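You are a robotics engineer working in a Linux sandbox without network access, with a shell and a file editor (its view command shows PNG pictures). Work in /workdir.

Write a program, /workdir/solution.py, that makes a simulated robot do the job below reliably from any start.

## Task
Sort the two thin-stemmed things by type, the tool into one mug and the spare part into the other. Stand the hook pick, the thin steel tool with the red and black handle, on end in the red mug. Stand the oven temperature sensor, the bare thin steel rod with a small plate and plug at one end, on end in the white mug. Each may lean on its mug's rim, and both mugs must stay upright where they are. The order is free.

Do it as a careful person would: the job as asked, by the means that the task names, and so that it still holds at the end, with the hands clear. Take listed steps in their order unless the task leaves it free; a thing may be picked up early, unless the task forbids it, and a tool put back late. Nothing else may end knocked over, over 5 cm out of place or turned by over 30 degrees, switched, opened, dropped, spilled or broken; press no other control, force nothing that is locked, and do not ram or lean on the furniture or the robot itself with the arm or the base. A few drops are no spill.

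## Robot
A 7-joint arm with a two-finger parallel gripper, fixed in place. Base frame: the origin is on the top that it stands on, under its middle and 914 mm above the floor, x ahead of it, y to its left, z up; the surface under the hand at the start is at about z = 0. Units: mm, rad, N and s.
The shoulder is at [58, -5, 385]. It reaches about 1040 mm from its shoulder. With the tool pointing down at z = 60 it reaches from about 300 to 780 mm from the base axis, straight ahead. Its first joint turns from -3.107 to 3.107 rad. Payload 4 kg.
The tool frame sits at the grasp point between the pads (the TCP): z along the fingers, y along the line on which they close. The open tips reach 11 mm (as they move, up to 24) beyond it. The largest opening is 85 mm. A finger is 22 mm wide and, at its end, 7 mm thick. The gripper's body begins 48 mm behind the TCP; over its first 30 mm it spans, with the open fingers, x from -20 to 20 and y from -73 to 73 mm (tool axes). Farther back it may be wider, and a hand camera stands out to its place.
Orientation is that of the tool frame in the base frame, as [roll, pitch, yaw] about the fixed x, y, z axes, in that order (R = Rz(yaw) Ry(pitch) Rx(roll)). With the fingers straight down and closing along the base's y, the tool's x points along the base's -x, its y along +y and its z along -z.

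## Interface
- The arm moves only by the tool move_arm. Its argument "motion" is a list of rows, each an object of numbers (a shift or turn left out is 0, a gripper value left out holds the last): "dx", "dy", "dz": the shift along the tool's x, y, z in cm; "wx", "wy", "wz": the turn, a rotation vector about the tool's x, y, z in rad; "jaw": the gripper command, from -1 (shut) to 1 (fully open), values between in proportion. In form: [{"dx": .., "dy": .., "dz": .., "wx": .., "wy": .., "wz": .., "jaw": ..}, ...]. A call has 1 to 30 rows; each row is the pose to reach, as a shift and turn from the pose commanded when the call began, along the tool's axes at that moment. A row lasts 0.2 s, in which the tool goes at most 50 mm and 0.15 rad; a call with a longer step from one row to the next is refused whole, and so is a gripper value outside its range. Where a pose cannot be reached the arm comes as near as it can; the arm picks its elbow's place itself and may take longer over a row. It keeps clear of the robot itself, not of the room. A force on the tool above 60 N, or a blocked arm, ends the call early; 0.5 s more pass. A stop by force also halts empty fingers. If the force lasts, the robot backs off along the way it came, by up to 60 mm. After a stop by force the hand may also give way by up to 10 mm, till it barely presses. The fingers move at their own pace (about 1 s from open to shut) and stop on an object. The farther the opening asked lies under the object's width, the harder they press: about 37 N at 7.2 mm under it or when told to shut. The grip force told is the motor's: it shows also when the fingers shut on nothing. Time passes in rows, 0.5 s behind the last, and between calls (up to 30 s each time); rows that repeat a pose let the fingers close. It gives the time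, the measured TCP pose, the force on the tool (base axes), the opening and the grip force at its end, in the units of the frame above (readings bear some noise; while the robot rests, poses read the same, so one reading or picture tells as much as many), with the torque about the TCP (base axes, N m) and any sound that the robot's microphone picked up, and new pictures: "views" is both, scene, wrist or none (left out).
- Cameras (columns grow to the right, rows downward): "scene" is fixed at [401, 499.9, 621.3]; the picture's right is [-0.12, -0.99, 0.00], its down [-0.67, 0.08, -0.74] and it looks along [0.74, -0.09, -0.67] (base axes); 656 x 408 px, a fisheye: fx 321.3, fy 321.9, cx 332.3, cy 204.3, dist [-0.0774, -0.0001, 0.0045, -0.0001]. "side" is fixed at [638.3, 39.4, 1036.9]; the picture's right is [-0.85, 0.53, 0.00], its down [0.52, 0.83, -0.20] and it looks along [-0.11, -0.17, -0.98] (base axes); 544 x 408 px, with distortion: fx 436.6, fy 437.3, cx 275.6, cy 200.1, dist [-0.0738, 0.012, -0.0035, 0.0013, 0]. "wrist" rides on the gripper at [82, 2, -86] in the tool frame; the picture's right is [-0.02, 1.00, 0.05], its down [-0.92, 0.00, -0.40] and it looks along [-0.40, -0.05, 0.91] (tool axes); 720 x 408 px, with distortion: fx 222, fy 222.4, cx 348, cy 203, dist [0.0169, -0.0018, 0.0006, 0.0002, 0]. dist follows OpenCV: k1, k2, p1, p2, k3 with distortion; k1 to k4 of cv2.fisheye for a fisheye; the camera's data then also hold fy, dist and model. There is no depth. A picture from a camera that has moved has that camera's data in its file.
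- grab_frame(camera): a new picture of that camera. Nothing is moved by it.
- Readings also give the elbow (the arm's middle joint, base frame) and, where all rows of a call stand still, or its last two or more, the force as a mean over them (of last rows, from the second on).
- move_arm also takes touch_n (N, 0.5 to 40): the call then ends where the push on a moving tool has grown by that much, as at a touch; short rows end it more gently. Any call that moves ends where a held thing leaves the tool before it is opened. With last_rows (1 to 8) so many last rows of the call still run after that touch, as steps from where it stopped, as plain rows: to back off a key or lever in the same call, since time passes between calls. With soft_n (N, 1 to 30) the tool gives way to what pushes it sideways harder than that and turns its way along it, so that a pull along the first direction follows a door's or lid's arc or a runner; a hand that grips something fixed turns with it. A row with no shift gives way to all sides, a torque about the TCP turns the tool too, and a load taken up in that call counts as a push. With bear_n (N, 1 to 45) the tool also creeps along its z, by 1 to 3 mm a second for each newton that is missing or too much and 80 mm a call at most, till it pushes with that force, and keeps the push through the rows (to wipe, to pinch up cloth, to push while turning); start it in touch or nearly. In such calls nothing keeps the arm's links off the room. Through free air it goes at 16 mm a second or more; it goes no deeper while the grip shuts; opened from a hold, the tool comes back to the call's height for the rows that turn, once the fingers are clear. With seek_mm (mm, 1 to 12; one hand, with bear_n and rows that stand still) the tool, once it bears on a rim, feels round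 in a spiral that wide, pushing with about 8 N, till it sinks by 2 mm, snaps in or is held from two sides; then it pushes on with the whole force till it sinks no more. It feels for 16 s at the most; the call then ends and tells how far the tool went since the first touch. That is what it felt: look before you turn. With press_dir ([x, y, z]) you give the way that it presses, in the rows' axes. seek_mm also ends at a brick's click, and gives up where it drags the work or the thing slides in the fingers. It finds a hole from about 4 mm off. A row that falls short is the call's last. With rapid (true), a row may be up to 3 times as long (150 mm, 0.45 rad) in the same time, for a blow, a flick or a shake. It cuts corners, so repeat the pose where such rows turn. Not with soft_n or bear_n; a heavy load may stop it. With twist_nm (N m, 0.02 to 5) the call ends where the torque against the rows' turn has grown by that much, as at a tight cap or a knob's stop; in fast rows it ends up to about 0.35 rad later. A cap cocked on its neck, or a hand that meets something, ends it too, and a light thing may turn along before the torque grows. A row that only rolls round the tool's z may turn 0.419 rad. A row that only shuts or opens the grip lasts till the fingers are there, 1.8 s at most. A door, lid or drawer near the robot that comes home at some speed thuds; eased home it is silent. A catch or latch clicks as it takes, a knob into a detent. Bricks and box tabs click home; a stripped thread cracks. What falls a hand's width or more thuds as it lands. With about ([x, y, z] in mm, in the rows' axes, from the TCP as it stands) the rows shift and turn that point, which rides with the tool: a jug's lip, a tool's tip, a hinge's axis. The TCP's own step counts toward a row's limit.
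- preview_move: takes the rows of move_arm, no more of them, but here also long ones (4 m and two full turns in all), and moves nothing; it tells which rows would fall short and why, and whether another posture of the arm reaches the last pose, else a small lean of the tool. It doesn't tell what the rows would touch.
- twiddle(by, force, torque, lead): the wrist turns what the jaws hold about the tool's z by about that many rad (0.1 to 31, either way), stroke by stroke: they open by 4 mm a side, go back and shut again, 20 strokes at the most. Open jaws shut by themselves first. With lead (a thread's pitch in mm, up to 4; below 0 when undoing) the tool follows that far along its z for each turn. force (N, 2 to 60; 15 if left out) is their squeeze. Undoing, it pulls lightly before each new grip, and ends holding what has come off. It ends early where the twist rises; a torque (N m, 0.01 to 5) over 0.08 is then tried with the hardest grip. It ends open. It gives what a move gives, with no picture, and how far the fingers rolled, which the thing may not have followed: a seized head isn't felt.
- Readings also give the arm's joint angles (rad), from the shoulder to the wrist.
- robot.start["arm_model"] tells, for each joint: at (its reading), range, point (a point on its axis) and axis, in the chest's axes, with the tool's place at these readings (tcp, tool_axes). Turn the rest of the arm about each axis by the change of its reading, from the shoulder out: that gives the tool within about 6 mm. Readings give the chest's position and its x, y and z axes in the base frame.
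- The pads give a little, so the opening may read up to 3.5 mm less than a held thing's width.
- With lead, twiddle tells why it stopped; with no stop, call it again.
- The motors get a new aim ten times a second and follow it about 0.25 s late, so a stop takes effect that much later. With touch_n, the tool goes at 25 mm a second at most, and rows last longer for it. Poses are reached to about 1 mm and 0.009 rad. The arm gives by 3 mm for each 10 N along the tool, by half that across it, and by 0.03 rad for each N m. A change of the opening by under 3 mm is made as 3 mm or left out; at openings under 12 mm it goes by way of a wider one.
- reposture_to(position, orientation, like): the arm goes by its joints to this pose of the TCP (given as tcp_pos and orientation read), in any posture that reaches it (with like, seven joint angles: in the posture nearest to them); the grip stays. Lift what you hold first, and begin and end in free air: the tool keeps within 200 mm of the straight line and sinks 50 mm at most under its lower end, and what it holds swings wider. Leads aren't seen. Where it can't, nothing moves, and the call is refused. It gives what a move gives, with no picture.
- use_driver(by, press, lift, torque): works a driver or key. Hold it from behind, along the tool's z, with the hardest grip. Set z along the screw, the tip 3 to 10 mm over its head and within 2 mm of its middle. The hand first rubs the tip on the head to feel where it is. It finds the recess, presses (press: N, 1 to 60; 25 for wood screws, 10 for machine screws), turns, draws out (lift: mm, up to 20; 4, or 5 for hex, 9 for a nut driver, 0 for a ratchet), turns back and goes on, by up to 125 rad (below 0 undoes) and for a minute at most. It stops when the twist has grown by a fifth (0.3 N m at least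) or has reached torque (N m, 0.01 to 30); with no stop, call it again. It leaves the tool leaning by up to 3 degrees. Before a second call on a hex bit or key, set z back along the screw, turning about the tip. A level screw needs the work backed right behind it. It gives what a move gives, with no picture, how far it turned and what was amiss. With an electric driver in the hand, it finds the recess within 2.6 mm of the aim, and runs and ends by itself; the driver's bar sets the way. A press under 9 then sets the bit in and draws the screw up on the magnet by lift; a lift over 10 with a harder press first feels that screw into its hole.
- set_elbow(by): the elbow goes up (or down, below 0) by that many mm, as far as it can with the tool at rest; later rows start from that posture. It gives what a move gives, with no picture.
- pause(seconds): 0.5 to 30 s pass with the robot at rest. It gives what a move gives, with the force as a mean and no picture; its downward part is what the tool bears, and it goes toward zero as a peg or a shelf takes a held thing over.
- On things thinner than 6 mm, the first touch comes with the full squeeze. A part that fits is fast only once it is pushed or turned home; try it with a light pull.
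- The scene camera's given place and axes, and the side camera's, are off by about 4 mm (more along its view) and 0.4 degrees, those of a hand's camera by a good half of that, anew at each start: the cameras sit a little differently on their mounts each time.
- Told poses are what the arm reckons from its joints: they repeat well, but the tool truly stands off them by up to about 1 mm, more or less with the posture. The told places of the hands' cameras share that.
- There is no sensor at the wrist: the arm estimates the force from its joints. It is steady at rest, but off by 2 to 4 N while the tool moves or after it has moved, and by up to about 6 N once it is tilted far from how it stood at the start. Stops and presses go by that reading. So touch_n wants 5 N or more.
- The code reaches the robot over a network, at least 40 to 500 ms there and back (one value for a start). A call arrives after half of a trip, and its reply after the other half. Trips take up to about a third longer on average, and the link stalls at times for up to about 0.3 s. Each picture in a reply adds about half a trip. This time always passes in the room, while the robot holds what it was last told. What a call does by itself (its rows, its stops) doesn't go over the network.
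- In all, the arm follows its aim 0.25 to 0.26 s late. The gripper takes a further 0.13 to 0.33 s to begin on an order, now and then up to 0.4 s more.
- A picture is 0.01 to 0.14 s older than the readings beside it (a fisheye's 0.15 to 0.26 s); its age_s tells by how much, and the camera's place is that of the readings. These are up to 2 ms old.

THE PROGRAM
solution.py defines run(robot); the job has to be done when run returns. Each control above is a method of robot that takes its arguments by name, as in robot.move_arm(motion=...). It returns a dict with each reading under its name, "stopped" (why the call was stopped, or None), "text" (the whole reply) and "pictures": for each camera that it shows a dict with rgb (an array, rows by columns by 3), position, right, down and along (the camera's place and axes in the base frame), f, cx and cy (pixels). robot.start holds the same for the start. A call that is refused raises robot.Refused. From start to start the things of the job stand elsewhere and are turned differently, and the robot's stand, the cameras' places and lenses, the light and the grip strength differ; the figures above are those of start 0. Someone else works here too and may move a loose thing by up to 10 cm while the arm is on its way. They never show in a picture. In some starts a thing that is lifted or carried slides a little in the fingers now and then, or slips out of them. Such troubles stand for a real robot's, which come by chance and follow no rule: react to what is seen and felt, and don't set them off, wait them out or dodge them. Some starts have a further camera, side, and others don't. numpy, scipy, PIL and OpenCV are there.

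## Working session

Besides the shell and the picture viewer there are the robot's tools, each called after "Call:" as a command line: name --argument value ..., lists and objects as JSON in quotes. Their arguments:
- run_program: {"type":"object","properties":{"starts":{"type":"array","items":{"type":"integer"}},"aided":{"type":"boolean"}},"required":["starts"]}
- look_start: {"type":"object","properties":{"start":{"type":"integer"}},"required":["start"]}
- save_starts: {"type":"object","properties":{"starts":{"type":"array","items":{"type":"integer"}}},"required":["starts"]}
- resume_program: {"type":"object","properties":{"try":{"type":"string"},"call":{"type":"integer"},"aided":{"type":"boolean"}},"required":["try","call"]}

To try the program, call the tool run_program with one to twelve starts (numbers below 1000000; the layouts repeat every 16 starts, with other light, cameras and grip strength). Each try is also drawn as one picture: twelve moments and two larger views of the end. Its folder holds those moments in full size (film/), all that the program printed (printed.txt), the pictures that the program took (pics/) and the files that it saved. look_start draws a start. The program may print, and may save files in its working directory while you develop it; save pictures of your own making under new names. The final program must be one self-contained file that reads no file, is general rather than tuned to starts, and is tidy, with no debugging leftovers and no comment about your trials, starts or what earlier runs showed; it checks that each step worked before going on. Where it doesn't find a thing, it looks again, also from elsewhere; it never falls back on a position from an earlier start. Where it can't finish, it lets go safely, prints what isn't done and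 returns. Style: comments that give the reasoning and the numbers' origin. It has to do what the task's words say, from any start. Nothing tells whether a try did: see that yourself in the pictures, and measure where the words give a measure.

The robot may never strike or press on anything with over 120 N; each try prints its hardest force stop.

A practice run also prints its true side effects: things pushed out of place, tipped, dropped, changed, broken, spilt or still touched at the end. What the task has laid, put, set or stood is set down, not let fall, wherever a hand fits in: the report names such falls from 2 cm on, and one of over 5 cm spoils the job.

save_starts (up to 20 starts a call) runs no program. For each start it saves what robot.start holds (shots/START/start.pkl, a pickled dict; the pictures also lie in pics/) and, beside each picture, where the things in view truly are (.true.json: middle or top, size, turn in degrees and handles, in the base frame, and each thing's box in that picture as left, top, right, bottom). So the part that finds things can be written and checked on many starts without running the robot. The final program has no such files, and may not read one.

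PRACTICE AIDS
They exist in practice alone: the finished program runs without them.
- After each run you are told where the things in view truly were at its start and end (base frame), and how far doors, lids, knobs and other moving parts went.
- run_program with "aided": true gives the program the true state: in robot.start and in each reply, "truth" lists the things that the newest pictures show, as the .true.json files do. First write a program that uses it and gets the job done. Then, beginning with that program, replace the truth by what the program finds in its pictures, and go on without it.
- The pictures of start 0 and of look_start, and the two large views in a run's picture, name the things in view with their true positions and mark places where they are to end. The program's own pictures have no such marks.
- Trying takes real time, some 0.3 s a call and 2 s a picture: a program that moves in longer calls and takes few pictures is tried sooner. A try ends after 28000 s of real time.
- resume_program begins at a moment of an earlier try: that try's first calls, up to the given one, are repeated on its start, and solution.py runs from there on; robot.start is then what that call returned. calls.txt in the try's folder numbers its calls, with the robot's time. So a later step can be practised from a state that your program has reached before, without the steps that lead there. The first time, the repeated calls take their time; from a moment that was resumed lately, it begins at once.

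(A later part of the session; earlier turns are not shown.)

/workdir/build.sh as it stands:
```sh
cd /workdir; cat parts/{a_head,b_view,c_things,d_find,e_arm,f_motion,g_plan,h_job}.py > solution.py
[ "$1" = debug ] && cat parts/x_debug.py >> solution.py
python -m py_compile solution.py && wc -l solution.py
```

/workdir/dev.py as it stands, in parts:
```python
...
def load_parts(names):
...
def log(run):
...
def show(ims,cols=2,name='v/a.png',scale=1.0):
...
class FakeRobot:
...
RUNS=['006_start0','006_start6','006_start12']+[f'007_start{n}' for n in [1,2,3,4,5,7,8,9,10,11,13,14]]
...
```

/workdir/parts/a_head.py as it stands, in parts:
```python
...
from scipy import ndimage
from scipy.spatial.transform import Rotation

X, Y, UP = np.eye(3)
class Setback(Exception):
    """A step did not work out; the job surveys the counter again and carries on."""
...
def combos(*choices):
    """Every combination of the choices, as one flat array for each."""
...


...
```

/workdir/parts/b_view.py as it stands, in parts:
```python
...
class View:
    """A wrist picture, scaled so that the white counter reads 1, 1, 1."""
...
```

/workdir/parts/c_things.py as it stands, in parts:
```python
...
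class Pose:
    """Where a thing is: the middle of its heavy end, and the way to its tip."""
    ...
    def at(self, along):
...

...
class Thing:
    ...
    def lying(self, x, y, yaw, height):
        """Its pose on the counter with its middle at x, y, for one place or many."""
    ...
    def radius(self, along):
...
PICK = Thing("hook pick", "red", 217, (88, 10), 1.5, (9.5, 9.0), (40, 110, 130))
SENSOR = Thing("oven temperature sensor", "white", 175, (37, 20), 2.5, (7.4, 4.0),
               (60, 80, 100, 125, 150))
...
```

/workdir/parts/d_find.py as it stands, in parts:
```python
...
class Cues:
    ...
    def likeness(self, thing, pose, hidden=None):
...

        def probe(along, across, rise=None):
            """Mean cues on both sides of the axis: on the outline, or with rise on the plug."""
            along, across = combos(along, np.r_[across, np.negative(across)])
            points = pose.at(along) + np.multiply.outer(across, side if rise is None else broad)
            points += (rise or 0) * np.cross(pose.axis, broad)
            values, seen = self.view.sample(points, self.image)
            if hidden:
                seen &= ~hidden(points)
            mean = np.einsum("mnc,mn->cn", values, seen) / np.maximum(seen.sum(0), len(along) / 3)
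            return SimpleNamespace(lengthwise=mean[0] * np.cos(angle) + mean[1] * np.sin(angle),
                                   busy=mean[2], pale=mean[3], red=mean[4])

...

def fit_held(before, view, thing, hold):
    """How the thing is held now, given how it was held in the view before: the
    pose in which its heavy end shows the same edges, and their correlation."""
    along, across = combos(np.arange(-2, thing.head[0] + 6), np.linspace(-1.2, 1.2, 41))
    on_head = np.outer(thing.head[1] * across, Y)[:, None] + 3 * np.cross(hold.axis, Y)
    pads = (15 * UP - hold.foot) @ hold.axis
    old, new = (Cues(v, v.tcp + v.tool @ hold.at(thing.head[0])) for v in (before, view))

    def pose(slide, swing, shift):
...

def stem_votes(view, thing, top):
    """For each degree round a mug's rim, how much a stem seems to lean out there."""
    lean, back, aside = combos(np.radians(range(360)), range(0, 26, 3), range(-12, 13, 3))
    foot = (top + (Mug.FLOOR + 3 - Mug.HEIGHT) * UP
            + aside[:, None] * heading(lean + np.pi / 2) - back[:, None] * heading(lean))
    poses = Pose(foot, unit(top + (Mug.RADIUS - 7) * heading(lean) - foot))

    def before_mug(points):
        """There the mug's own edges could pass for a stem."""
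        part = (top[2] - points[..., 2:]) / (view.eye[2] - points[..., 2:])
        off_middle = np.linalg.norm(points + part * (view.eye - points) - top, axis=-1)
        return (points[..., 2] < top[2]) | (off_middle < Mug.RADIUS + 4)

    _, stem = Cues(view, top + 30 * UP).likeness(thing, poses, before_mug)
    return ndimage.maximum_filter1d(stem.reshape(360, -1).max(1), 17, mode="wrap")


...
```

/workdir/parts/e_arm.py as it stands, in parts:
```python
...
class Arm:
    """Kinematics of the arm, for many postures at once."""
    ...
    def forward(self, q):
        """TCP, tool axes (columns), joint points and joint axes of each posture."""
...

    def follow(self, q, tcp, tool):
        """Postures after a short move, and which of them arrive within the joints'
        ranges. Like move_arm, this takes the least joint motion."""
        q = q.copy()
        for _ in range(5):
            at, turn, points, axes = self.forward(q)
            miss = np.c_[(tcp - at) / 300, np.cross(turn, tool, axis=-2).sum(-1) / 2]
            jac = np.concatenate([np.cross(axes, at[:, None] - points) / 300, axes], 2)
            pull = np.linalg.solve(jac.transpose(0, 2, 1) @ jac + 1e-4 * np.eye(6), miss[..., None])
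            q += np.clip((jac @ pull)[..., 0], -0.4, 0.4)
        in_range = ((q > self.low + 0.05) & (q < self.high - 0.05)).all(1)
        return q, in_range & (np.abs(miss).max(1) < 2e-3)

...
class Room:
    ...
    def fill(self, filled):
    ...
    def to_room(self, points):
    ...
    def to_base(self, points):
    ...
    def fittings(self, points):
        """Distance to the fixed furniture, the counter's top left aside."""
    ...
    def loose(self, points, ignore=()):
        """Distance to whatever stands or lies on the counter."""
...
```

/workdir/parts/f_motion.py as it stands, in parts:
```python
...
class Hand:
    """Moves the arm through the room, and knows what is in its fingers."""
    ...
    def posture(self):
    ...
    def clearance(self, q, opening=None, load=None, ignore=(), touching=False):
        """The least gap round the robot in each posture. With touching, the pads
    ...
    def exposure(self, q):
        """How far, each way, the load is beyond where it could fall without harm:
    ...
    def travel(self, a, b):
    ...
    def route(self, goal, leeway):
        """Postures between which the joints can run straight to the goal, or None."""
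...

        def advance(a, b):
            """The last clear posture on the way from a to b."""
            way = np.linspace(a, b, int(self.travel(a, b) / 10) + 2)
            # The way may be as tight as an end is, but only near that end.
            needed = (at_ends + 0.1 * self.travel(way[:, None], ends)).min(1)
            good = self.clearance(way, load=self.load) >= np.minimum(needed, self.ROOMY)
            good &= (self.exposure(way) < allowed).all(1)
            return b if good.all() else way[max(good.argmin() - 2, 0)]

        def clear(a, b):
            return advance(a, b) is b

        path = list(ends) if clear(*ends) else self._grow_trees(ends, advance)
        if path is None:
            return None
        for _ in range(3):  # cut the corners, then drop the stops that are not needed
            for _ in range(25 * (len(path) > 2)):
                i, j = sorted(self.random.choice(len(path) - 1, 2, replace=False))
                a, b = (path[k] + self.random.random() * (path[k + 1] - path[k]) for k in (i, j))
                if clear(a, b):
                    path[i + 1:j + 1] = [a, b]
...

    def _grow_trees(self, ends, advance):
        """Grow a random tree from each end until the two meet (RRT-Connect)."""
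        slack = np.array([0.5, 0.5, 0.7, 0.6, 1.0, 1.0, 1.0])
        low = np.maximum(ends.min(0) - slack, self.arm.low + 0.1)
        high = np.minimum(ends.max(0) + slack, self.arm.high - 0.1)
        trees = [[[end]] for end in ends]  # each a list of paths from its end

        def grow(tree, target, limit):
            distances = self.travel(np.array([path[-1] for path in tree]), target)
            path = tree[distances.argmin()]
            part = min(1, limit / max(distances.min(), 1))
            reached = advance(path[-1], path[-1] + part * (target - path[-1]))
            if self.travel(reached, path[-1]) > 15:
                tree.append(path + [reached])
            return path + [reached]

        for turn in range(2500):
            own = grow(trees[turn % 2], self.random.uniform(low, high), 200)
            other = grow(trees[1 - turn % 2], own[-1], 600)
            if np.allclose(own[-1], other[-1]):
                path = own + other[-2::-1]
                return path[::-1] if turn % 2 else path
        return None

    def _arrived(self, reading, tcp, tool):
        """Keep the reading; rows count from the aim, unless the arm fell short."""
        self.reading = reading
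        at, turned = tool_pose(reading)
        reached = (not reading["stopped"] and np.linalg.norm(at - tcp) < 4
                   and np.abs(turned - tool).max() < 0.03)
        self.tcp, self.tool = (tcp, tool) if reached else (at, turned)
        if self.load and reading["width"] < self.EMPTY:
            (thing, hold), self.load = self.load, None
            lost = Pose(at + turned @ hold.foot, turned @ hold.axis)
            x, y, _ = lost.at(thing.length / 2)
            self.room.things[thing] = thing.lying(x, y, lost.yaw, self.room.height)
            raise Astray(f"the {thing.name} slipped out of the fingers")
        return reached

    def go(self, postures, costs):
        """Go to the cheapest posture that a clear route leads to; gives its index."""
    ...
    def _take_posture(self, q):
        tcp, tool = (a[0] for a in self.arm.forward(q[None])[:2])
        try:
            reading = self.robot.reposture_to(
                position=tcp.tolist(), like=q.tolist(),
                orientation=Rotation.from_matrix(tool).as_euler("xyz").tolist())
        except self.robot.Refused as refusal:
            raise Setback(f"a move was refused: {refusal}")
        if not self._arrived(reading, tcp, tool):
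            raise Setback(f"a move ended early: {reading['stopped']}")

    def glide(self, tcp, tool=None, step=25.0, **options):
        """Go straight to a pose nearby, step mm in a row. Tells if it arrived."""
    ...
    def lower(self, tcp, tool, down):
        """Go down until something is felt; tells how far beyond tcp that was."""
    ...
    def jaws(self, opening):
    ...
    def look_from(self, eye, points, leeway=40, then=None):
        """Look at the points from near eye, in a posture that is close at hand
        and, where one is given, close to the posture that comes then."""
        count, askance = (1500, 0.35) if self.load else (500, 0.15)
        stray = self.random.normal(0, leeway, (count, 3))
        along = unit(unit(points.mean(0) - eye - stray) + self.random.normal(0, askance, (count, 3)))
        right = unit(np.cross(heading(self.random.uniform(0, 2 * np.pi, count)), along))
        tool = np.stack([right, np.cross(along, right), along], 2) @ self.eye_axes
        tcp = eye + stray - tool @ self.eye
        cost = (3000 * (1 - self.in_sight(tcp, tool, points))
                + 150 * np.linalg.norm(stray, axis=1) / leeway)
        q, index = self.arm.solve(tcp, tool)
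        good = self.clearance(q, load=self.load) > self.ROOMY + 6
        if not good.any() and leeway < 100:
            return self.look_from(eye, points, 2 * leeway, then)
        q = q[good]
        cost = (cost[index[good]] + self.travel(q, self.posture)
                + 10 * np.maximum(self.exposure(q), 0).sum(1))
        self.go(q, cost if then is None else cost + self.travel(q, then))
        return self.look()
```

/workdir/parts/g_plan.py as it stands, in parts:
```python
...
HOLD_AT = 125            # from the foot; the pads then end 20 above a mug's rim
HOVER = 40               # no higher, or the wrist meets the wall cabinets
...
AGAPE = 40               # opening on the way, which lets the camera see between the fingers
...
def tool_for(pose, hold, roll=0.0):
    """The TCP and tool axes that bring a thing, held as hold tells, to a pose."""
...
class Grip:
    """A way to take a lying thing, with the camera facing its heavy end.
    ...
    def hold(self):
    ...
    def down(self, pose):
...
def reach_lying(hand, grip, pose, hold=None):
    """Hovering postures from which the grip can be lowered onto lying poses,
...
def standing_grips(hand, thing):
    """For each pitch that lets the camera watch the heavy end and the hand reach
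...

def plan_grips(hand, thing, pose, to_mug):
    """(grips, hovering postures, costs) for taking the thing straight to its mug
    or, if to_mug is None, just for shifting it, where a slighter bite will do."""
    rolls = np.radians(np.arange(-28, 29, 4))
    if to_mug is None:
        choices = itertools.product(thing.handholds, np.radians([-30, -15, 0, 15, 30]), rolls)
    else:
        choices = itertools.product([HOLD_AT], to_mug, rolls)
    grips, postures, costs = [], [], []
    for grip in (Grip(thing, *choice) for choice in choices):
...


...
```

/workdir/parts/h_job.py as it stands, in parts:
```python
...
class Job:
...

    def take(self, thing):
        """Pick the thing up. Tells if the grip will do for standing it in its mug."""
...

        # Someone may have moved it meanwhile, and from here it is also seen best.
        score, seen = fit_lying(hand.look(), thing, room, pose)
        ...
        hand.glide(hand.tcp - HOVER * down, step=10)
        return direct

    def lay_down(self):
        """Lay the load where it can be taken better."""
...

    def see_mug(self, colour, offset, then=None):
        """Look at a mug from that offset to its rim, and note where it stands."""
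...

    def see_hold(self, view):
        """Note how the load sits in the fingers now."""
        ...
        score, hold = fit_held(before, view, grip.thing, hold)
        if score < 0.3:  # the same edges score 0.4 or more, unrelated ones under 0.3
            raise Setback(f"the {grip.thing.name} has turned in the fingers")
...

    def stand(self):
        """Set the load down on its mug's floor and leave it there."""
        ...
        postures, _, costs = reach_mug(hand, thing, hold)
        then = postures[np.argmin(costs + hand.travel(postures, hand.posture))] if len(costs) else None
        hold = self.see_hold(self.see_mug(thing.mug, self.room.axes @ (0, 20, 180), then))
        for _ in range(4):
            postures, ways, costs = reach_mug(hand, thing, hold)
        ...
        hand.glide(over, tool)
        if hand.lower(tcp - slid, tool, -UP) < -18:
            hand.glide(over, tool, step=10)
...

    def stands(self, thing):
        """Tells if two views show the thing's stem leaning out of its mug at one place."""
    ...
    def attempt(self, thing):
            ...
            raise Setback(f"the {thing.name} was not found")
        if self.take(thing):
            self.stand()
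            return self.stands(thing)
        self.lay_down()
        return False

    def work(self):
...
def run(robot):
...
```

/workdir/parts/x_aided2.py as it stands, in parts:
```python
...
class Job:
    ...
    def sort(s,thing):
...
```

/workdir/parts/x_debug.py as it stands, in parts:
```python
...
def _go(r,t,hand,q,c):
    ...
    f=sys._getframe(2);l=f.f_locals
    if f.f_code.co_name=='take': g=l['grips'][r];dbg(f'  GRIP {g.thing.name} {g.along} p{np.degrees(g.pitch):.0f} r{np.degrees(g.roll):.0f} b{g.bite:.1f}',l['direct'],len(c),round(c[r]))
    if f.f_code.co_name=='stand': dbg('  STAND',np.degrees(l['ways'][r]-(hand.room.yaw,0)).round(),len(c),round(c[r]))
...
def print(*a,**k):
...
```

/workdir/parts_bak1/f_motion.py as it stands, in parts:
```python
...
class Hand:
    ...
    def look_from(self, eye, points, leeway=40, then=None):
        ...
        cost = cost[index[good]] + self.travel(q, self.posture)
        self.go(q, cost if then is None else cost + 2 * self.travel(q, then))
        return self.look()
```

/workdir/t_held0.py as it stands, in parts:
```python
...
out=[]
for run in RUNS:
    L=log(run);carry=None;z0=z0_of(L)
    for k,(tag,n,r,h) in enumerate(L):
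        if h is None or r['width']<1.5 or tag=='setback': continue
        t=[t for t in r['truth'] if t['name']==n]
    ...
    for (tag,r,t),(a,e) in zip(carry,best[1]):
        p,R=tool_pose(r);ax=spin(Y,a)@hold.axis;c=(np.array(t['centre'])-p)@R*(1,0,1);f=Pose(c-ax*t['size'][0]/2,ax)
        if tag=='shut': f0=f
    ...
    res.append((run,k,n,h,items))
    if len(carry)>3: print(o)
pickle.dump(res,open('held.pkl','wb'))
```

```bash
cd /workdir && ls runs | tail -4 && cut -c1-170 runs/008_start7/debug.txt
```

```text
007_start8
007_start9
008_start0
008_start7
[0] survey 4.2 real 5 eye [ 373. -163.  494.] w 85.1
[1] survey 10.4 real 13 eye [480. 160. 498.] w 85.1
[2] survey 16.7 real 20 eye [649. 131. 448.] w 85.1
[3] survey 27.2 real 31 eye [ 566. -138.  463.] w 85.1
  rims [[281.0, -267.0, 80.0], [119.0, -387.0, 83.0]] [[282.0, -266.0], [123.0, -384.0]]
  height -9.5 end 804 [-7.0, -7.0]
  fit oven 0.32 [236. -47.  -4.] 131 
  fit oven 0.44 [ 358. -681.   -4.] 111 
  fit oven 0.40 [ 404. -298.   -4.] 164 
  fit oven 0.65 [ 354. -676.   -4.] 111 
[4] locate 40.9 real 50 eye [ 680. -249.  281.] w 85.1
  fit oven 0.49 [ 357. -677.   -4.] 112 [([358.0, -678.0, -1.0], 112.0, 1)]
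  GRIP oven temperature sensor 60 p-15 r0 b6.2 False 369 1760
[5] take 51.7 real 62 eye [ 628. -284.  130.] w 40.7
  fit oven 0.85 [ 358. -678.   -4.] 112 [([358.0, -678.0, -1.0], 112.0, 1)]
  depth -2.0 [-3.3, -0.9, 1.5]
[6] take 62.6 real 74 eye [ 628. -284.   93.] w 5.5
  height -7.2 end 808 [-7.0, -7.0]
  LAY [[696.0, -327.0], [555.0, -431.0]] 295 9220
  depth -1.6 [-1.5, -1.3, -1.5]
[7] locate 105.5 real 139 eye [ 639. -301.  233.] w 24.1
  fit oven 0.60 [ 240. -618.   -2.] -11 [([240.0, -619.0, 1.0], -13.0, 1)]
  GRIP oven temperature sensor 60 p-15 r0 b6.2 False 467 2020
[8] take 119.3 real 157 eye [ 726. -303.  131.] w 40.0
  fit oven 0.29 [ 316. -608.   -2.] -3 [([319.0, -605.0, -1.0], -4.0, 1)]
!! Looking again: the oven temperature sensor is not where it was. [ 651. -359.   66.]
[9] locate 129.8 real 168 eye [ 629. -335.  271.] w 40.0
  fit oven 0.86 [ 318. -604.   -2.] -4 [([319.0, -605.0, -1.0], -4.0, 1)]
[10] locate 133.3 real 172 eye [ 671. -245.  292.] w 40.0
  fit oven 0.85 [ 319. -605.   -2.] -4 [([319.0, -605.0, -1.0], -4.0, 1)]
  GRIP oven temperature sensor 125 p38 r0 b5.0 True 14 3871
[11] take 149.1 real 188 eye [ 635. -346.  180.] w 40.0
  fit oven 0.77 [ 317. -604.   -2.] -4 [([319.0, -605.0, -1.0], -4.0, 1)]
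  depth 0.0 [-2.2, 0.9, 0.0]
[12] take 160.8 real 202 eye [ 633. -348.  140.] w 5.5
  height -7.0 end 808 [-7.0, -7.0]
  no route 0
  no route 30
  go took 33s
[13] stand.see_mug 214.7 real 307 eye [ 386. -300.  300.] w 5.5
  rims [[121.0, -382.0, 88.0]] [[282.0, -266.0], [123.0, -384.0]]
  held 0.42 d [-18.4   0.    9. ] [  74. -335.  176.] [([68.0, -339.0, 169.0], -137.0, 47)]
  STAND [169. -30.] 172 887
[14] stand 224.4 real 323 eye [ 429. -262.  292.] w 5.5
  held 0.31 d [-26.2   0.   23.4] [  99. -350.  180.] [([99.0, -350.0, 176.0], -73.0, 79)]
  STAND [124. -60.] 155 569
[15] stand 231.5 real 335 eye [ 457. -251.  294.] w 5.5
  held 0.39 d [-26.3   0.   21. ] [ 130. -347.  189.] [([129.0, -347.0, 183.0], -106.0, 80)]
  depth -11.1 [-2.9, -1.9, -0.4]
[16] stands.see_mug 253.1 real 363 eye [ 441. -252.  387.] w 21.8
  rims [[122.0, -384.0, 88.0]] [[282.0, -266.0], [123.0, -384.0]]
  stem 0.72 106 [([116.0, -358.0, 88.0], -111.0, 79)]
[17] stands.see_mug 260.3 real 371 eye [ 307. -219.  374.] w 21.8
  rims [[121.0, -382.0, 88.0], [227.0, -286.0, 88.0]] [[282.0, -266.0], [123.0, -384.0]]
  stem 0.28 105 [([116.0, -358.0, 88.0], -111.0, 79)]
[18] stands.see_mug 267.1 real 378 eye [ 448. -284.  325.] w 21.8
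  rims [[122.0, -384.0, 88.0]] [[282.0, -266.0], [123.0, -384.0]]
  stem 0.76 105 [([116.0, -358.0, 88.0], -111.0, 79)]
  fit hook 1.11 [ 214. -539.    2.] -133 
  fit hook 0.62 [ 214. -544.    2.] -133 
  fit hook 0.77 [ 216. -543.    2.] -134 
  fit hook 1.08 [ 214. -539.    2.] -134 
[19] locate 277.1 real 391 eye [ 489. -266.  250.] w 21.8
  fit hook 0.96 [ 217. -539.    2.] -134 [([215.0, -540.0, 3.0], -134.0, 23)]
  GRIP hook pick 125 p0 r20 b6.0 True 22 4605
[20] take 300.2 real 413 eye [ 596. -281.  143.] w 40.0
  fit hook 0.66 [ 216. -539.    2.] -134 [([215.0, -540.0, 3.0], -134.0, 23)]
  depth -1.6 [-2.3, -0.3, 2.1]
[21] take 315.1 real 428 eye [ 581. -284.  104.] w 4.1
  height -7.8 end 808 [-7.0, -7.0]
[22] stand.see_mug 335.1 real 456 eye [ 391. -105.  266.] w 4.1
  rims [[285.0, -264.0, 87.0]] [[282.0, -266.0], [123.0, -384.0]]
  held 0.82 d [0.2 0.  8.8] [ 284. -200.  156.] [([286.0, -200.0, 157.0], 46.0, 74)]
  STAND [184. -60.] 112 1165
[23] stand 344.0 real 470 eye [406. -20. 186.] w 4.1
  held 0.66 d [0.4 0.  5.8] [ 253. -232.  205.] [([255.0, -231.0, 207.0], 135.0, 95)]
  depth 1.5 [-6.0, -2.5, 2.9]
[24] stands.see_mug 366.6 real 494 eye [450. -25. 377.] w 21.8
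  rims [[282.0, -267.0, 87.0]] [[282.0, -266.0], [123.0, -384.0]]
  stem 1.15 126 [([260.0, -235.0, 101.0], 130.0, 99)]
[25] stands.see_mug 371.7 real 500 eye [348. -11. 380.] w 21.8
  rims [[284.0, -268.0, 87.0]] [[282.0, -266.0], [123.0, -384.0]]
  stem 0.81 129 [([260.0, -235.0, 101.0], 130.0, 99)]
[26] stands.see_mug 377.7 real 507 eye [ 422. -211.  388.] w 21.8
  rims [[122.0, -385.0, 87.0]] [[282.0, -266.0], [123.0, -384.0]]
  stem 0.52 105 [([116.0, -358.0, 88.0], -111.0, 79)]
[27] stands.see_mug 381.3 real 511 eye [ 338. -233.  405.] w 21.8
  rims [[121.0, -384.0, 87.0]] [[282.0, -266.0], [123.0, -384.0]]
  stem 0.32 86 [([116.0, -358.0, 88.0], -111.0, 79)]
[28] stands.see_mug 385.9 real 517 eye [ 427. -247.  389.] w 21.8
  rims [[122.0, -385.0, 87.0]] [[282.0, -266.0], [123.0, -384.0]]
  stem 0.69 105 [([116.0, -358.0, 88.0], -111.0, 79)]
```

```bash
cd /workdir && export OMP_NUM_THREADS=1 OPENBLAS_NUM_THREADS=1 && cat >> dev.py <<'E'
ALL=['a_head','b_view','c_things','d_find','e_arm','f_motion','g_plan','h_job']
def restore(run,k,L=None):
    """a Hand with the room as it was at look k of that run"""
    g=sys._getframe(1).f_globals;L=L or log(run);tag,name,r,hold,s=L[k]
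    n=int(run.split('start')[1]);hand=g['Hand'](FakeRobot(n if os.path.exists(f'shots/{n}') else n%16))
    hand.reading=r;hand.tcp,hand.tool=g['tool_pose'](r);room=hand.room=g['Room'](s['yaw'],0);room.origin=s['origin'];room.end=s['end']
    TH={t.name:t for t in(g['PICK'],g['SENSOR'])}
    if s['filled']: b,sh=s['filled'];room.fill(np.unpackbits(b)[:np.prod(sh)].reshape(sh)>0)
    room.mugs={c:g['Mug'](*m) for c,m in s['mugs'].items()};room.things={TH[n]:g['Pose'](*p) for n,p in s['things'].items()}
    if hold: hand.load=TH[name],g['Pose'](*hold)
    return hand
def plan_picture(room,lines=(),sc=.7):
    u,v=np.meshgrid(np.arange(100,1000,1/sc),np.arange(40,-630,-1/sc));im=np.full(u.shape+(3,),255,np.uint8)
    for h,c in[(8,(200,200,200)),(40,(150,150,220)),(120,(100,200,100)),(200,(230,180,80))]:
        p=room.to_base(np.dstack([u,v,u*0+h]));im[np.minimum(room.loose(p),room.fittings(p))<0]=c
    px=lambda p:tuple(np.int32((room.to_room(p)[:2]-(100,40))*(sc,-sc)).tolist())
    for a,b,c in lines: cv2.line(im,px(a),px(b),c);cv2.circle(im,px(a),2,c,-1)
    return im
E
cat > t_p.py <<'E'
from dev import *
load_parts(ALL)
L=log('008_start7');hand=restore('008_start7',5,L);room=hand.room;thing=SENSOR;del room.things[thing]
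to_mug=standing_grips(hand,thing);print(np.degrees(list(to_mug)))
count=20000
middles = room.to_base(hand.random.uniform((250, -540, 0), (room.end, -70, 0), (count, 3)))
spots = thing.lying(*middles.T[:2], hand.random.uniform(0, 2 * np.pi, count), room.height)
along=np.linspace(0, thing.length, 12);points = spots.at(along).transpose(1, 0, 2)
space = (np.min([room.loose(points), room.fittings(points),-room.to_room(points)[..., 1] - 30], 0)-thing.radius(along)).min(1)
f=space>12;spots=Pose(spots.foot[f],spots.axis[f]);points=points[f];space=space[f];print(f.sum(),(space>25).sum())
best=np.full(f.sum(),np.inf)
for pitch in to_mug:
    q,i,c=reach_lying(hand,Grip(thing,HOLD_AT,pitch,0.),spots);np.minimum.at(best,i,c);print(len(set(i)))
ims=[plan_picture(room,[(p[0],p[-1],(255,0,0)) for p in points[m][:200]],.6) for m in(best<1e9,(best<500)&(space>20))]
show(ims+[L[k][2]['pictures']['wrist']['rgb'][:,90:630] for k in(12,13,14,15)],3,scale=.8)
E
time python t_p.py
```

```text
[15. 22. 30. 38.]
6000 4097
1116
1306
1297
1198
real	0m15.260s
user	0m14.467s
sys	0m0.704s
```

View /workdir/v/a.png

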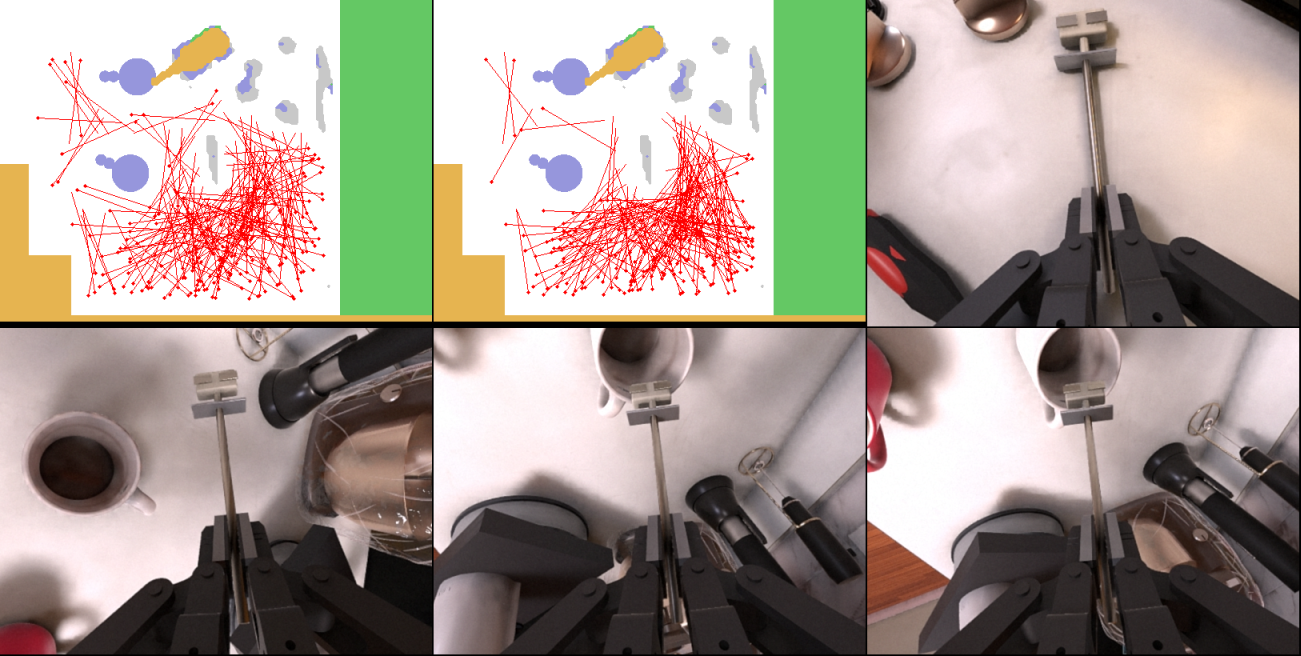

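```bash
cd /workdir && export OMP_NUM_THREADS=1 OPENBLAS_NUM_THREADS=1 && sed -n 50,75p runs/008_start7/calls.txt | cut -c1-60; cat > t_p.py <<'E'
from dev import *
load_parts(ALL);np.set_printoptions(precision=2,suppress=True,linewidth=200)
L=log('008_start7');hand=restore('008_start7',5,L);room=hand.room;thing=SENSOR;del room.things[thing]
for k in(5,8,11,13,14,15,20,22,23): print(k,np.array(L[k][2]['joint angles']))
print(hand.arm.low,hand.arm.high)
to_mug=standing_grips(hand,thing)
count=6000
middles = room.to_base(hand.random.uniform((250, -540, 0), (room.end, -70, 0), (count, 3)))
spots = thing.lying(*middles.T[:2], hand.random.uniform(0, 2 * np.pi, count), room.height)
along=np.linspace(0, thing.length, 12);points = spots.at(along).transpose(1, 0, 2)
space = (np.min([room.loose(points), room.fittings(points),-room.to_room(points)[..., 1] - 30], 0)-thing.radius(along)).min(1)
f=space>20;spots=Pose(spots.foot[f],spots.axis[f]);points=points[f];space=space[f]
best=np.full(f.sum(),np.inf)
for pitch in to_mug:
    q,i,c=reach_lying(hand,Grip(thing,HOLD_AT,pitch,0.),spots);spare = np.minimum(q - hand.arm.low, hand.arm.high - q).min(1);w=to_mug[pitch](q)
    print(np.percentile(c,[0,10,50]),np.percentile(spare,[10,50]),np.percentile(w,[0,10,50]));np.minimum.at(best,i,3*c+w+10000*np.maximum(.3-spare,0))
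for a in thing.handholds:
    o=[]
    for p in(-30,-15,0,15,30):
        t=time.time();q,i,c=reach_lying(hand,Grip(thing,a,np.radians(p),0.),spots);o.append((c+best[i]).min(initial=1e5))
    print(a,np.round(o),time.time()-t)
E
time python t_p.py
```

```text
50 135.9 s move_arm
51 139.9 s reposture_to
52 144.0 s reposture_to
53 148.2 s reposture_to
54 149.1 s move_arm
55 151.5 s move_arm
56 153.5 s move_arm
57 158.0 s move_arm
58 159.8 s move_arm
59 160.8 s move_arm
60 162.7 s move_arm
61 195.1 s reposture_to
62 198.2 s reposture_to
63 200.0 s reposture_to
64 201.7 s reposture_to
65 203.4 s reposture_to
66 205.6 s reposture_to
67 207.8 s reposture_to
68 210.8 s reposture_to
69 213.7 s reposture_to
70 214.7 s move_arm
71 220.2 s reposture_to
72 221.8 s reposture_to
73 223.4 s reposture_to
74 224.4 s move_arm
75 226.9 s reposture_to
5 [-0.72  1.41  1.16  1.1  -1.37  1.09 -2.54]
8 [-0.89  1.46  1.1   0.67 -0.9   1.45  1.25]
11 [-1.06  1.45  1.11  1.31 -1.85  1.61  2.32]
13 [-0.2   0.92  1.08  2.03 -0.15  0.88 -0.64]
14 [-0.36  0.77  1.17  1.96 -0.31  0.99  1.04]
15 [-0.31  0.83  1.12  1.84 -0.26  1.14  0.61]
20 [-0.9   1.45  1.12  0.81 -0.9   1.56  2.41]
22 [ 0.02  0.99  0.99  1.79 -0.52  1.32 -1.16]
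23 [0.22 1.24 0.82 1.63 0.12 1.49 0.5 ]
[-3.05 -2.2  -3.05  0.23 -3.05 -2.04 -3.05] [3.05 2.2  3.05 2.53 3.05 2.04 3.05]
[ 38.71  38.71 367.02] [0.18 0.61] [ 874.35  925.33 1141.13]
[ 63.17  63.17 204.97] [0.25 0.64] [733.13 801.43 987.71]
[124.98 124.98 124.98] [0.2  0.62] [ 876.69  975.   1133.58]
[221.72 221.72 237.95] [0.15 0.55] [1193.88 1293.72 1435.83]
60 [3322. 1953. 1258.  981. 1067.] 0.752108097076416
80 [3122. 1847. 1034.  981. 1067.] 0.71144700050354
100 [1647. 1176. 1034.  981. 1067.] 0.6866075992584229
125 [1354.  974. 1023.  978. 1071.] 0.651944637298584
150 [1354.  974. 1020.  993. 1089.] 0.6194760799407959
real	0m24.988s
user	0m24.300s
sys	0m0.680s
```

```bash
cd /workdir && export OMP_NUM_THREADS=1 OPENBLAS_NUM_THREADS=1 && cat > ed.py <<'E'
def sub(path, old, new):
    path=f'parts/{path}.py';s=open(path).read(); assert s.count(old)==1,(path,old,s.count(old)); open(path,'w').write(s.replace(old,new))
def between(path, a, b, new):
    path=f'parts/{path}.py';s=open(path).read(); i=s.index(a); j=s.index(b,i) if b else len(s); open(path,'w').write(s[:i]+new+s[j:])
E
cat > t_r.py <<'E'
from dev import *
load_parts(ALL);np.set_printoptions(precision=2,suppress=True,linewidth=200)
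from multiprocessing import Pool
def one(run):
    L=log(run);o=[]
    for k in range(len(L)-1):
        if L[k][0]=='take' and L[k][2]['width']>30: 
            if L[k+1][0]=='take': continue
        hand=restore(run,k+1,L);j=k
        if L[k][0]=='take' and L[k][2]['width']<30:
            j=k-1
            if not hand.load: continue
        if L[k][0]=='stand' and not hand.load: continue
        goal=hand.posture;hand.reading=dict(L[j][2],width=hand.reading['width']);t=time.time();p=hand.route(goal,0);t=time.time()-t
        if p is None or len(p)>2: o.append(f"{k}{'L' if hand.load else ''}:{hand.travel(goal,hand.posture):.0f}>{sum(hand.travel(a,b) for a,b in zip(p,p[1:])) if p else -1:.0f}/{t:.0f}s")
    return run+' '+' '.join(o)
print('\n'.join(Pool().map(one,sys.argv[1:])))
E
python t_r.py 008_start0 008_start7
python - <<'E'
from ed import *
between('f_motion','        def advance(a, b):','        def clear(a, b)','''        def passable(q):
            # The way may be as tight as an end is, but only near that end.
            needed = (at_ends + 0.1 * self.travel(q[:, None], ends)).min(1)
            roomy = self.clearance(q, load=self.load) >= np.minimum(needed, self.ROOMY)
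            return roomy & (self.exposure(q) < allowed).all(1)

        def advance(a, b):
            """The last passable posture on the way from a to b."""
            way = np.linspace(a, b, int(self.travel(a, b) / 10) + 2)
            good = passable(way)
            return b if good.all() else way[max(good.argmin() - 2, 0)]

''')
sub('f_motion','self._grow_trees(ends, advance)','self._grow_trees(ends, passable, advance)')
between('f_motion','    def _grow_trees','    def _arrived','''    def _grow_trees(self, ends, passable, advance):
        """Grow a tree from each end towards random postures, those on the least
        detour first, until the two meet (RRT-Connect)."""
        part, spread = self.random.random((2, 6000, 1))
        targets = (ends[0] + part * (ends[1] - ends[0])
                   + self.random.normal(0, 350 * spread / Arm.LEVER))
        targets = np.clip(targets, self.arm.low + 0.1, self.arm.high - 0.1)
        targets = targets[passable(targets)]
        targets = targets[np.argsort(self.travel(targets[:, None], ends).sum(1))]
        trees = [[[end]] for end in ends]  # each a list of paths from its end

        def grow(tree, target):
            path = tree[self.travel(np.array([path[-1] for path in tree]), target).argmin()]
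            reached = advance(path[-1], target)
            if self.travel(reached, path[-1]) > 15:
                tree.append(path + [reached])
            return path + [reached]

        for turn, target in enumerate(targets[::len(targets) // 1500 + 1]):
            own = grow(trees[turn % 2], target)
            other = grow(trees[1 - turn % 2], own[-1])
            if np.allclose(own[-1], other[-1]):
                path = own + other[-2::-1]
                return path[::-1] if turn % 2 else path
        return None

''')
E
python t_r.py 008_start0 008_start7
```

```text
008_start0 9L:708>834/1s 10L:430>436/0s 14:968>1001/1s 18:690>717/0s 20L:799>824/1s 21L:742>755/0s
008_start7 8:664>666/0s 10:947>964/0s 12L:1249>1650/10s 13L:362>368/0s 14L:140>186/0s 19:1135>1140/0s 21L:1212>1341/2s
008_start0 9L:708>721/1s 10L:430>431/1s 14:968>1004/1s 18:690>701/1s 20L:799>843/1s 21L:742>747/1s
008_start7 8:664>665/0s 10:947>951/1s 12L:1249>-1/3s 13L:362>365/1s 14L:140>142/0s 19:1135>1136/1s 21L:1212>1270/5s
```

```bash
cd /workdir && export OMP_NUM_THREADS=1 OPENBLAS_NUM_THREADS=1 && cat > t_p.py <<'E'
from dev import *
load_parts(ALL);np.set_printoptions(precision=0,suppress=True,linewidth=200)
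L=log('008_start7');hand=restore('008_start7',13,L);room=hand.room;goal=hand.posture;hand.reading=dict(L[11][2],width=5.5)
way=np.linspace(hand.posture,goal,12);print(np.c_[hand.clearance(way,load=hand.load),hand.clearance(way),hand.exposure(way)])
g=Hand._grow_trees
def g2(s,ends,passable,advance):
    def p2(q):
        r=passable(q);print(len(q),r.sum());return r
    return g(s,ends,p2,advance)
Hand._grow_trees=g2
for lee in(0,0,0,0,30,30,70):
    t=time.time();p=hand.route(goal,lee);print(lee,p and sum(hand.travel(a,b) for a,b in zip(p,p[1:])),time.time()-t)
E
python t_p.py
```

```text
[[   5.    5. -348. -172.  -10. -168. -174. -263.]
 [  -2.   -2. -324. -186.  -34. -154. -190. -235.]
 [ -22.   -5. -292. -196.  -66. -144. -202. -203.]
 [ -40.   -4. -253. -201. -105. -139. -209. -169.]
 [ -49.   -1. -211. -201. -147. -139. -208. -136.]
 [ -47.   -3. -166. -197. -192. -143. -201. -110.]
 [ -35.    2. -121. -189. -237. -151. -186.  -95.]
 [ -12.    8.  -80. -178. -278. -162. -164.  -95.]
 [ -40.   25.  -44. -164. -314. -176. -136. -107.]
 [ -23.   48.  -14. -150. -344. -190. -105. -125.]
 [  23.   67.    7. -137. -365. -203.  -72. -143.]
 [  66.   69.   20. -125. -378. -215.  -40. -158.]]
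6000 280
0 None 2.991644859313965
6000 278
0 None 3.181840658187866
6000 287
0 None 3.254915952682495
6000 281
0 None 3.262174129486084
6000 346
30 1562.7282667517425 4.014209032058716
6000 379
30 None 4.1884424686431885
6000 466
70 None 5.111494064331055
```

```bash
cd /workdir && export OMP_NUM_THREADS=1 OPENBLAS_NUM_THREADS=1 && python - <<'E'
from ed import *
sub('f_motion','(at_ends + 0.1 * self.travel','(at_ends + 0.04 * self.travel')
between('f_motion','        part, spread = ','        trees = ','''        part, spread = self.random.random((2, 5000, 1))
        between = ends[0] + part * (ends[1] - ends[0])
        targets = between + self.random.normal(0, 350 * spread / Arm.LEVER)
        # Free space is a low slab, so the hand is turned widely but shifted little.
        tcp = self.arm.forward(between)[0] + self.random.normal(50 * UP, 100 * spread * (1, 1, 0.6))
        targets, good = self.arm.follow(targets, tcp, self.arm.forward(targets)[1])
        targets = targets[good & passable(targets)]
        targets = targets[np.argsort(self.travel(targets[:, None], ends).sum(1))]
''')
sub('f_motion','enumerate(targets[::len(targets) // 1500 + 1])','enumerate(targets)')
E
python t_p.py | tail -14; python t_r.py 008_start0 008_start7
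```

```text
5000 731
0 1573.9096705186817 4.2311341762542725
5000 687
0 1964.741594907456 3.760970115661621
5000 696
0 1748.8491490285808 4.153612852096558
5000 692
0 2016.1990907169393 3.984231472015381
5000 884
30 1542.7758665676365 3.953045606613159
5000 923
30 1708.578654684252 4.677717447280884
5000 963
70 1796.1327507650674 5.5487000942230225
008_start0 9L:708>747/1s 10L:430>430/1s 14:968>1046/1s 18:690>738/1s 20L:799>850/1s 21L:742>744/1s
008_start7 8:664>669/1s 10:947>949/1s 12L:1249>1574/4s 13L:362>362/1s 19:1135>1142/1s 21L:1212>1284/4s
```

```bash
cd /workdir && export OMP_NUM_THREADS=1 OPENBLAS_NUM_THREADS=1 && python - <<'E'
s=open('t_held0.py').read()
s=s.replace("for run in RUNS:\n","for run in RUNS+sys.argv[1:]:\n").replace("for k,(tag,n,r,h) in enumerate(L):\n","for k,(tag,n,r,h,*st) in enumerate(L):\n        if tag=='take' and 1.5<r['width']<25 and L[k+1][3]: tag='shut';h=L[k+1][3]\n").replace("if len(carry)>3: print(o)","if run not in RUNS: print(o)")
s=s.replace("f=Pose(c-ax*t['size'][0]/2,ax)","f=Pose(c-ax*t['size'][0]/2,ax)")
open('t_held0.py','w').write(s)
E
python t_held0.py 008_start0 008_start7
cat > t_held.py <<'E'
from dev import *
load_parts(ALL)
np.set_printoptions(suppress=True,precision=2,linewidth=200)
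src=open('parts/d_find.py').read();src=src[src.index('def fit_held'):src.index('def stem_votes')]
a=src.index('    along, across');b=src.index('    pads =')
if sys.argv[1]!='0':
  exec(src[:a]+'''    side=np.vstack([np.linspace(a,b,int(np.linalg.norm(np.subtract(a,b)))) for a,b in PROF[thing]])
    row, across = combos(range(len(side)), np.linspace(-1.2, 1.2, 41));along,rise=side[row].T
    on_head = (np.outer(thing.head[1] * across, Y) + np.outer(rise, np.cross(hold.axis, Y)))[:, None]
'''+src[b:])
PROF={PICK:[((-2,3),(94,3))],SENSOR:{'0':0,'1':[((-2,7),(20,6)),((20,6),(20,-5)),((38,10),(38,-10))],'2':[((0,7),(20,6)),((38,10),(38,-10))],'3':[((0,7),(20,6)),((34,7),(38,7)),((38,7),(38,-7)),((38,-7),(42,-7))]}[sys.argv[1]]}
from multiprocessing import Pool
def one(a):
    run,k,n,h,items=a;E=[]
    if len(items)<3 or n==PICK.name or items[-1][0]=='overlay': return '',[]
    th=SENSOR;hold=Pose(*h);ref=View(items[0][1]);f0=Pose(*items[0][2]);n_=np.cross(hold.axis,Y)
    o=f'{run} {k} p{np.degrees(np.arcsin(-hold.axis[2])):.0f}'
    for tag,r,f in items[1:]:
        if tag in('in','lift'): continue
        t=time.time();sc,g=fit_held(ref,View(r),th,hold);e=g.foot-hold.foot;d=f[0]-f0.foot
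        o+=f' | {sc:.2f} {e@hold.axis:.0f},{e@n_:.0f} T{d@hold.axis:.0f},{d@n_:.0f}'
        E.append(((e-d)@n_,(e-d)@hold.axis,sc,time.time()-t))
    return o,E
R=Pool().map(one,pickle.load(open('held.pkl','rb')))
print('\n'.join(o for o,e in R if o and np.abs(e).max()>7))
E=np.array(sum([e for _,e in R],[]));print(np.sqrt((E**2).mean(0)),np.sort(np.abs(E[:,0]))[-6:],np.sort(E[:,2])[:5])
E
for m in 0 1 2 3; do python t_held.py $m; done
```

```text
0 9 oven tilt1 [175.0, 40.0, 14.0] | sta 0d -0,-1 g0 | sta -0d -0,-1 g0
0 20 hook tilt157 [217.0, 21.0, 22.0] | sta -0d -0,-1 g0 | sta -2d -2,-2 g2
7 12 oven tilt1 [175.0, 40.0, 14.0] | sta -12d 4,-26 g-4 | sta -16d 5,-35 g-4 | sta -16d 5,-35 g-5
7 21 hook tilt23 [217.0, 21.0, 22.0] | sta -4d 0,-8 g0 | sta -4d 0,-8 g0
007_start13 14 p22 | 0.51 0,-7 T0,8 | 0.48 -0,-15 T0,-3
008_start7 12 p38 | 0.42 9,-18 T4,-26 | 0.31 6,-35 T5,-35 | 0.39 8,-33 T5,-35
[4.52 1.75 0.52 0.33] [ 4.36  5.13  6.75  7.43 12.37 14.95] [0.31 0.39 0.42 0.42 0.43]
007_start3 14 p38 | 0.60 -2,-2 T0,2 | 0.52 -4,-4 T-0,4
007_start13 14 p22 | 0.45 -0,-8 T0,8 | 0.45 5,-5 T0,-3
[4.07 1.94 0.58 0.38] [ 4.38  4.73  5.34  5.41  8.25 15.51] [0.32 0.39 0.41 0.42 0.44]
007_start1 51 p30 | 0.39 -3,-5 T2,0 | 0.32 -13,-36 T1,-1
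007_start3 14 p38 | 0.64 -2,-2 T0,2 | 0.57 -3,-3 T-0,4
007_start13 14 p22 | 0.42 0,-7 T0,8 | 0.46 12,-23 T0,-3
007_start14 24 p-0 | 0.86 -0,-5 T0,-4 | 0.87 -3,-25 T-2,-8
[8.76 3.54 0.58 0.29] [ 5.51  7.66 14.95 17.8  20.42 35.62] [0.32 0.35 0.39 0.4  0.41]
007_start1 51 p30 | 0.33 -7,-25 T2,0 | 0.32 -12,-35 T1,-1
007_start3 14 p38 | 0.63 -2,-2 T0,2 | 0.57 -4,-4 T-0,4
007_start13 14 p22 | 0.44 0,-7 T0,8 | 0.47 -0,-14 T0,-3
007_start14 24 p-0 | 0.82 -0,-4 T0,-4 | 0.82 -3,-28 T-2,-8
[9.33 3.17 0.56 0.3 ] [ 8.25 11.25 14.95 20.46 25.02 33.84] [0.32 0.33 0.35 0.37 0.44]
```

```bash
cd /workdir && export OMP_NUM_THREADS=1 OPENBLAS_NUM_THREADS=1 && python - <<'E'
from ed import *
between('g_plan','def plan_grips',None,'''def ways_to_take(hand, thing, along, pitch, least_bite):
    """(cost, grip, hovering posture) of each way to take the lying thing like that."""
    ways = []
    for roll in np.radians(np.arange(-28, 29, 4)):
        grip = Grip(thing, along, pitch, roll)
        if grip.bite > least_bite:
            q, _, cost = reach_lying(hand, grip, hand.room.things[thing])
            cost += 0.3 * hand.travel(q, hand.posture) + 8000 / min(grip.bite, 6) + 1000 * abs(roll)
            ways += zip(cost, itertools.repeat(grip), q)
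    return ways


def plan_standing_grip(hand, thing, to_mug):
    """Ways to take the thing straight to its mug, for which the whole stem has to
    be between the pads."""
    return [(cost + onward(q[None])[0], grip, q) for pitch, onward in to_mug.items()
            for cost, grip, q in ways_to_take(hand, thing, HOLD_AT, pitch, 3.3)]


def plan_shifting_grip(hand, thing, spots):
    """Ways to take the thing to a better spot, for which a slighter bite will do."""
    found = []
    for along, pitch in itertools.product(thing.handholds, np.radians([-30, -15, 0, 15, 30])):
        if ways := ways_to_take(hand, thing, along, pitch, 1.0):
            _, best, q = min(ways, key=lambda way: way[0])
            onward = plan_lay_down(hand, best, best.hold, spots, q)[2].min(initial=50000)
            found += [(cost + onward + 1000 * abs(pitch), grip, q) for cost, grip, q in ways]
    return found


def free_spots(hand, thing, to_mug):
    """Lying poses on free counter, and their costs. The cheap ones are those from
    which a grip leads straight to the mug, or else those near them."""
    room, count, along = hand.room, 8000, np.linspace(0, thing.length, 12)
    middles = room.to_base(hand.random.uniform((300, -520, 0), (room.end, -120, 0), (count, 3)))
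    poses = thing.lying(*middles.T[:2], hand.random.uniform(0, 2 * np.pi, count), room.height)
    points = poses.at(along).transpose(1, 0, 2)
    space = (np.min([room.loose(points, [thing]), room.fittings(points),
                     -room.to_room(points)[..., 1] - 60], 0) - thing.radius(along)).min(1)
    free = np.flatnonzero(space > 12)[:1200]
    poses, space = Pose(poses.foot[free], poses.axis[free]), space[free]
    onward = np.full(len(free), 20000.0)
    for pitch, way_to_mug in to_mug.items():
        q, index, narrow = reach_lying(hand, Grip(thing, HOLD_AT, pitch, 0.0), poses)
        # The thing will lie a few mm off, so the next grip needs room and reach to spare.
        spare = np.minimum(q - hand.arm.low, hand.arm.high - q).min(1)
        np.minimum.at(onward, index, way_to_mug(q) + 3 * narrow + 10000 * np.maximum(0.3 - spare, 0))
    apart = sum(cdist(end, end) for end in poses.at([0, thing.length]))
    onward = np.minimum(onward, (4000 + 20 * apart + onward).min(1, initial=np.inf))
    return poses, onward + 30 * np.maximum(60 - space, 0) + 100 * np.maximum(25 - space, 0)


def plan_lay_down(hand, grip, hold, spots, start):
    """Lying poses, hovering postures and costs for laying the thing on the spots."""
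    poses, onward = spots
    q, index, cost = reach_lying(hand, grip, poses, hold)
    return ([Pose(poses.foot[i], poses.axis[i]) for i in index], q,
            cost + onward[index] + hand.travel(q, start))


''')
sub('a_head','from scipy.spatial.transform','from scipy.spatial.distance import cdist\nfrom scipy.spatial.transform')
between('h_job','    def take(self','        # Someone may','''    def take(self, thing, ways):
        """Pick the thing up in the best of the ways."""
        hand, room, pose = self.hand, self.room, self.room.things[thing]
        if not ways:
            raise Setback(f"the fingers cannot get at the {thing.name}")
        costs, grips, postures = zip(*ways)
        hand.jaws(AGAPE)
        grip = grips[hand.go(np.array(postures), costs)]

''')
sub('h_job','''        return direct
''','')
between('h_job','    def lay_down','    def see_mug','''    def lay_down(self, spots=None):
        """Lay the load where it can be taken better."""
        hand, (thing, hold), grip = self.hand, self.hand.load, self.taken[0]
        spots = spots or free_spots(hand, thing, standing_grips(hand, thing))
        poses, postures, costs = plan_lay_down(hand, grip, hold, spots, hand.posture)
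        pose = poses[hand.go(postures, costs)]
        (tcp, tool), down = tool_for(pose, hold, grip.roll), grip.down(pose)
        hand.lower(tcp, tool, down)
        hand.load, self.room.things[thing] = None, pose
        hand.jaws(grip.opening)
        hand.glide(tcp - HOVER * down)

''')
sub('h_job','''        then = postures[np.argmin(costs + hand.travel(postures, hand.posture))] if len(costs) else None
        hold = self.see_hold(self.see_mug(thing.mug, self.room.axes @ (0, 20, 180), then))
''','''        if not len(costs):
            raise Setback(f"the {thing.name} is held wrongly for its mug")
        # The mug is looked at on the way there, from higher up than the hand will be.
        then = postures[np.argmin(costs + hand.travel(postures, hand.posture))]
        tcp, tool = hand.arm.pose(then)
        aside = (tcp + tool @ hand.eye - self.room.mugs[thing.mug].top) * (0.6, 0.6, 0)
        hold = self.see_hold(self.see_mug(thing.mug, aside + 180 * UP, then))
''')
sub('h_job','''        if score < 0.3:  # the same edges score 0.4 or more, unrelated ones under 0.3''','''        if score < 0.25:  # no more than unrelated edges score''')
sub('h_job','tool, -UP) < -18:','tool, -UP) < -25:  # on the rim it would stop 50 or more short')
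sub('h_job','''        if self.take(thing):
            self.stand()
            return self.stands(thing)
        self.lay_down()
        return False
''','''        to_mug = standing_grips(self.hand, thing)
        if not to_mug:
            raise Setback(f"there is no room for the hand at the {thing.mug} mug")
        if ways := plan_standing_grip(self.hand, thing, to_mug):
            self.take(thing, ways)
            self.stand()
            return self.stands(thing)
        spots = free_spots(self.hand, thing, to_mug)
        self.take(thing, plan_shifting_grip(self.hand, thing, spots))
        self.lay_down(spots)
        return False
''')
sub('e_arm','''    def follow(self''','''    def pose(self, posture):
        tcp, tool, _, _ = self.forward(posture[None])
        return tcp[0], tool[0]

    def follow(self''')
sub('f_motion','tcp, tool = (a[0] for a in self.arm.forward(q[None])[:2])','tcp, tool = self.arm.pose(q)')
sub('f_motion','cost + self.travel(q, then))','cost + 2 * self.travel(q, then))')
sub('x_debug',",l['direct'],len(c)",",len(c)")
E
bash build.sh debug
```

```text
1514 solution.py
```

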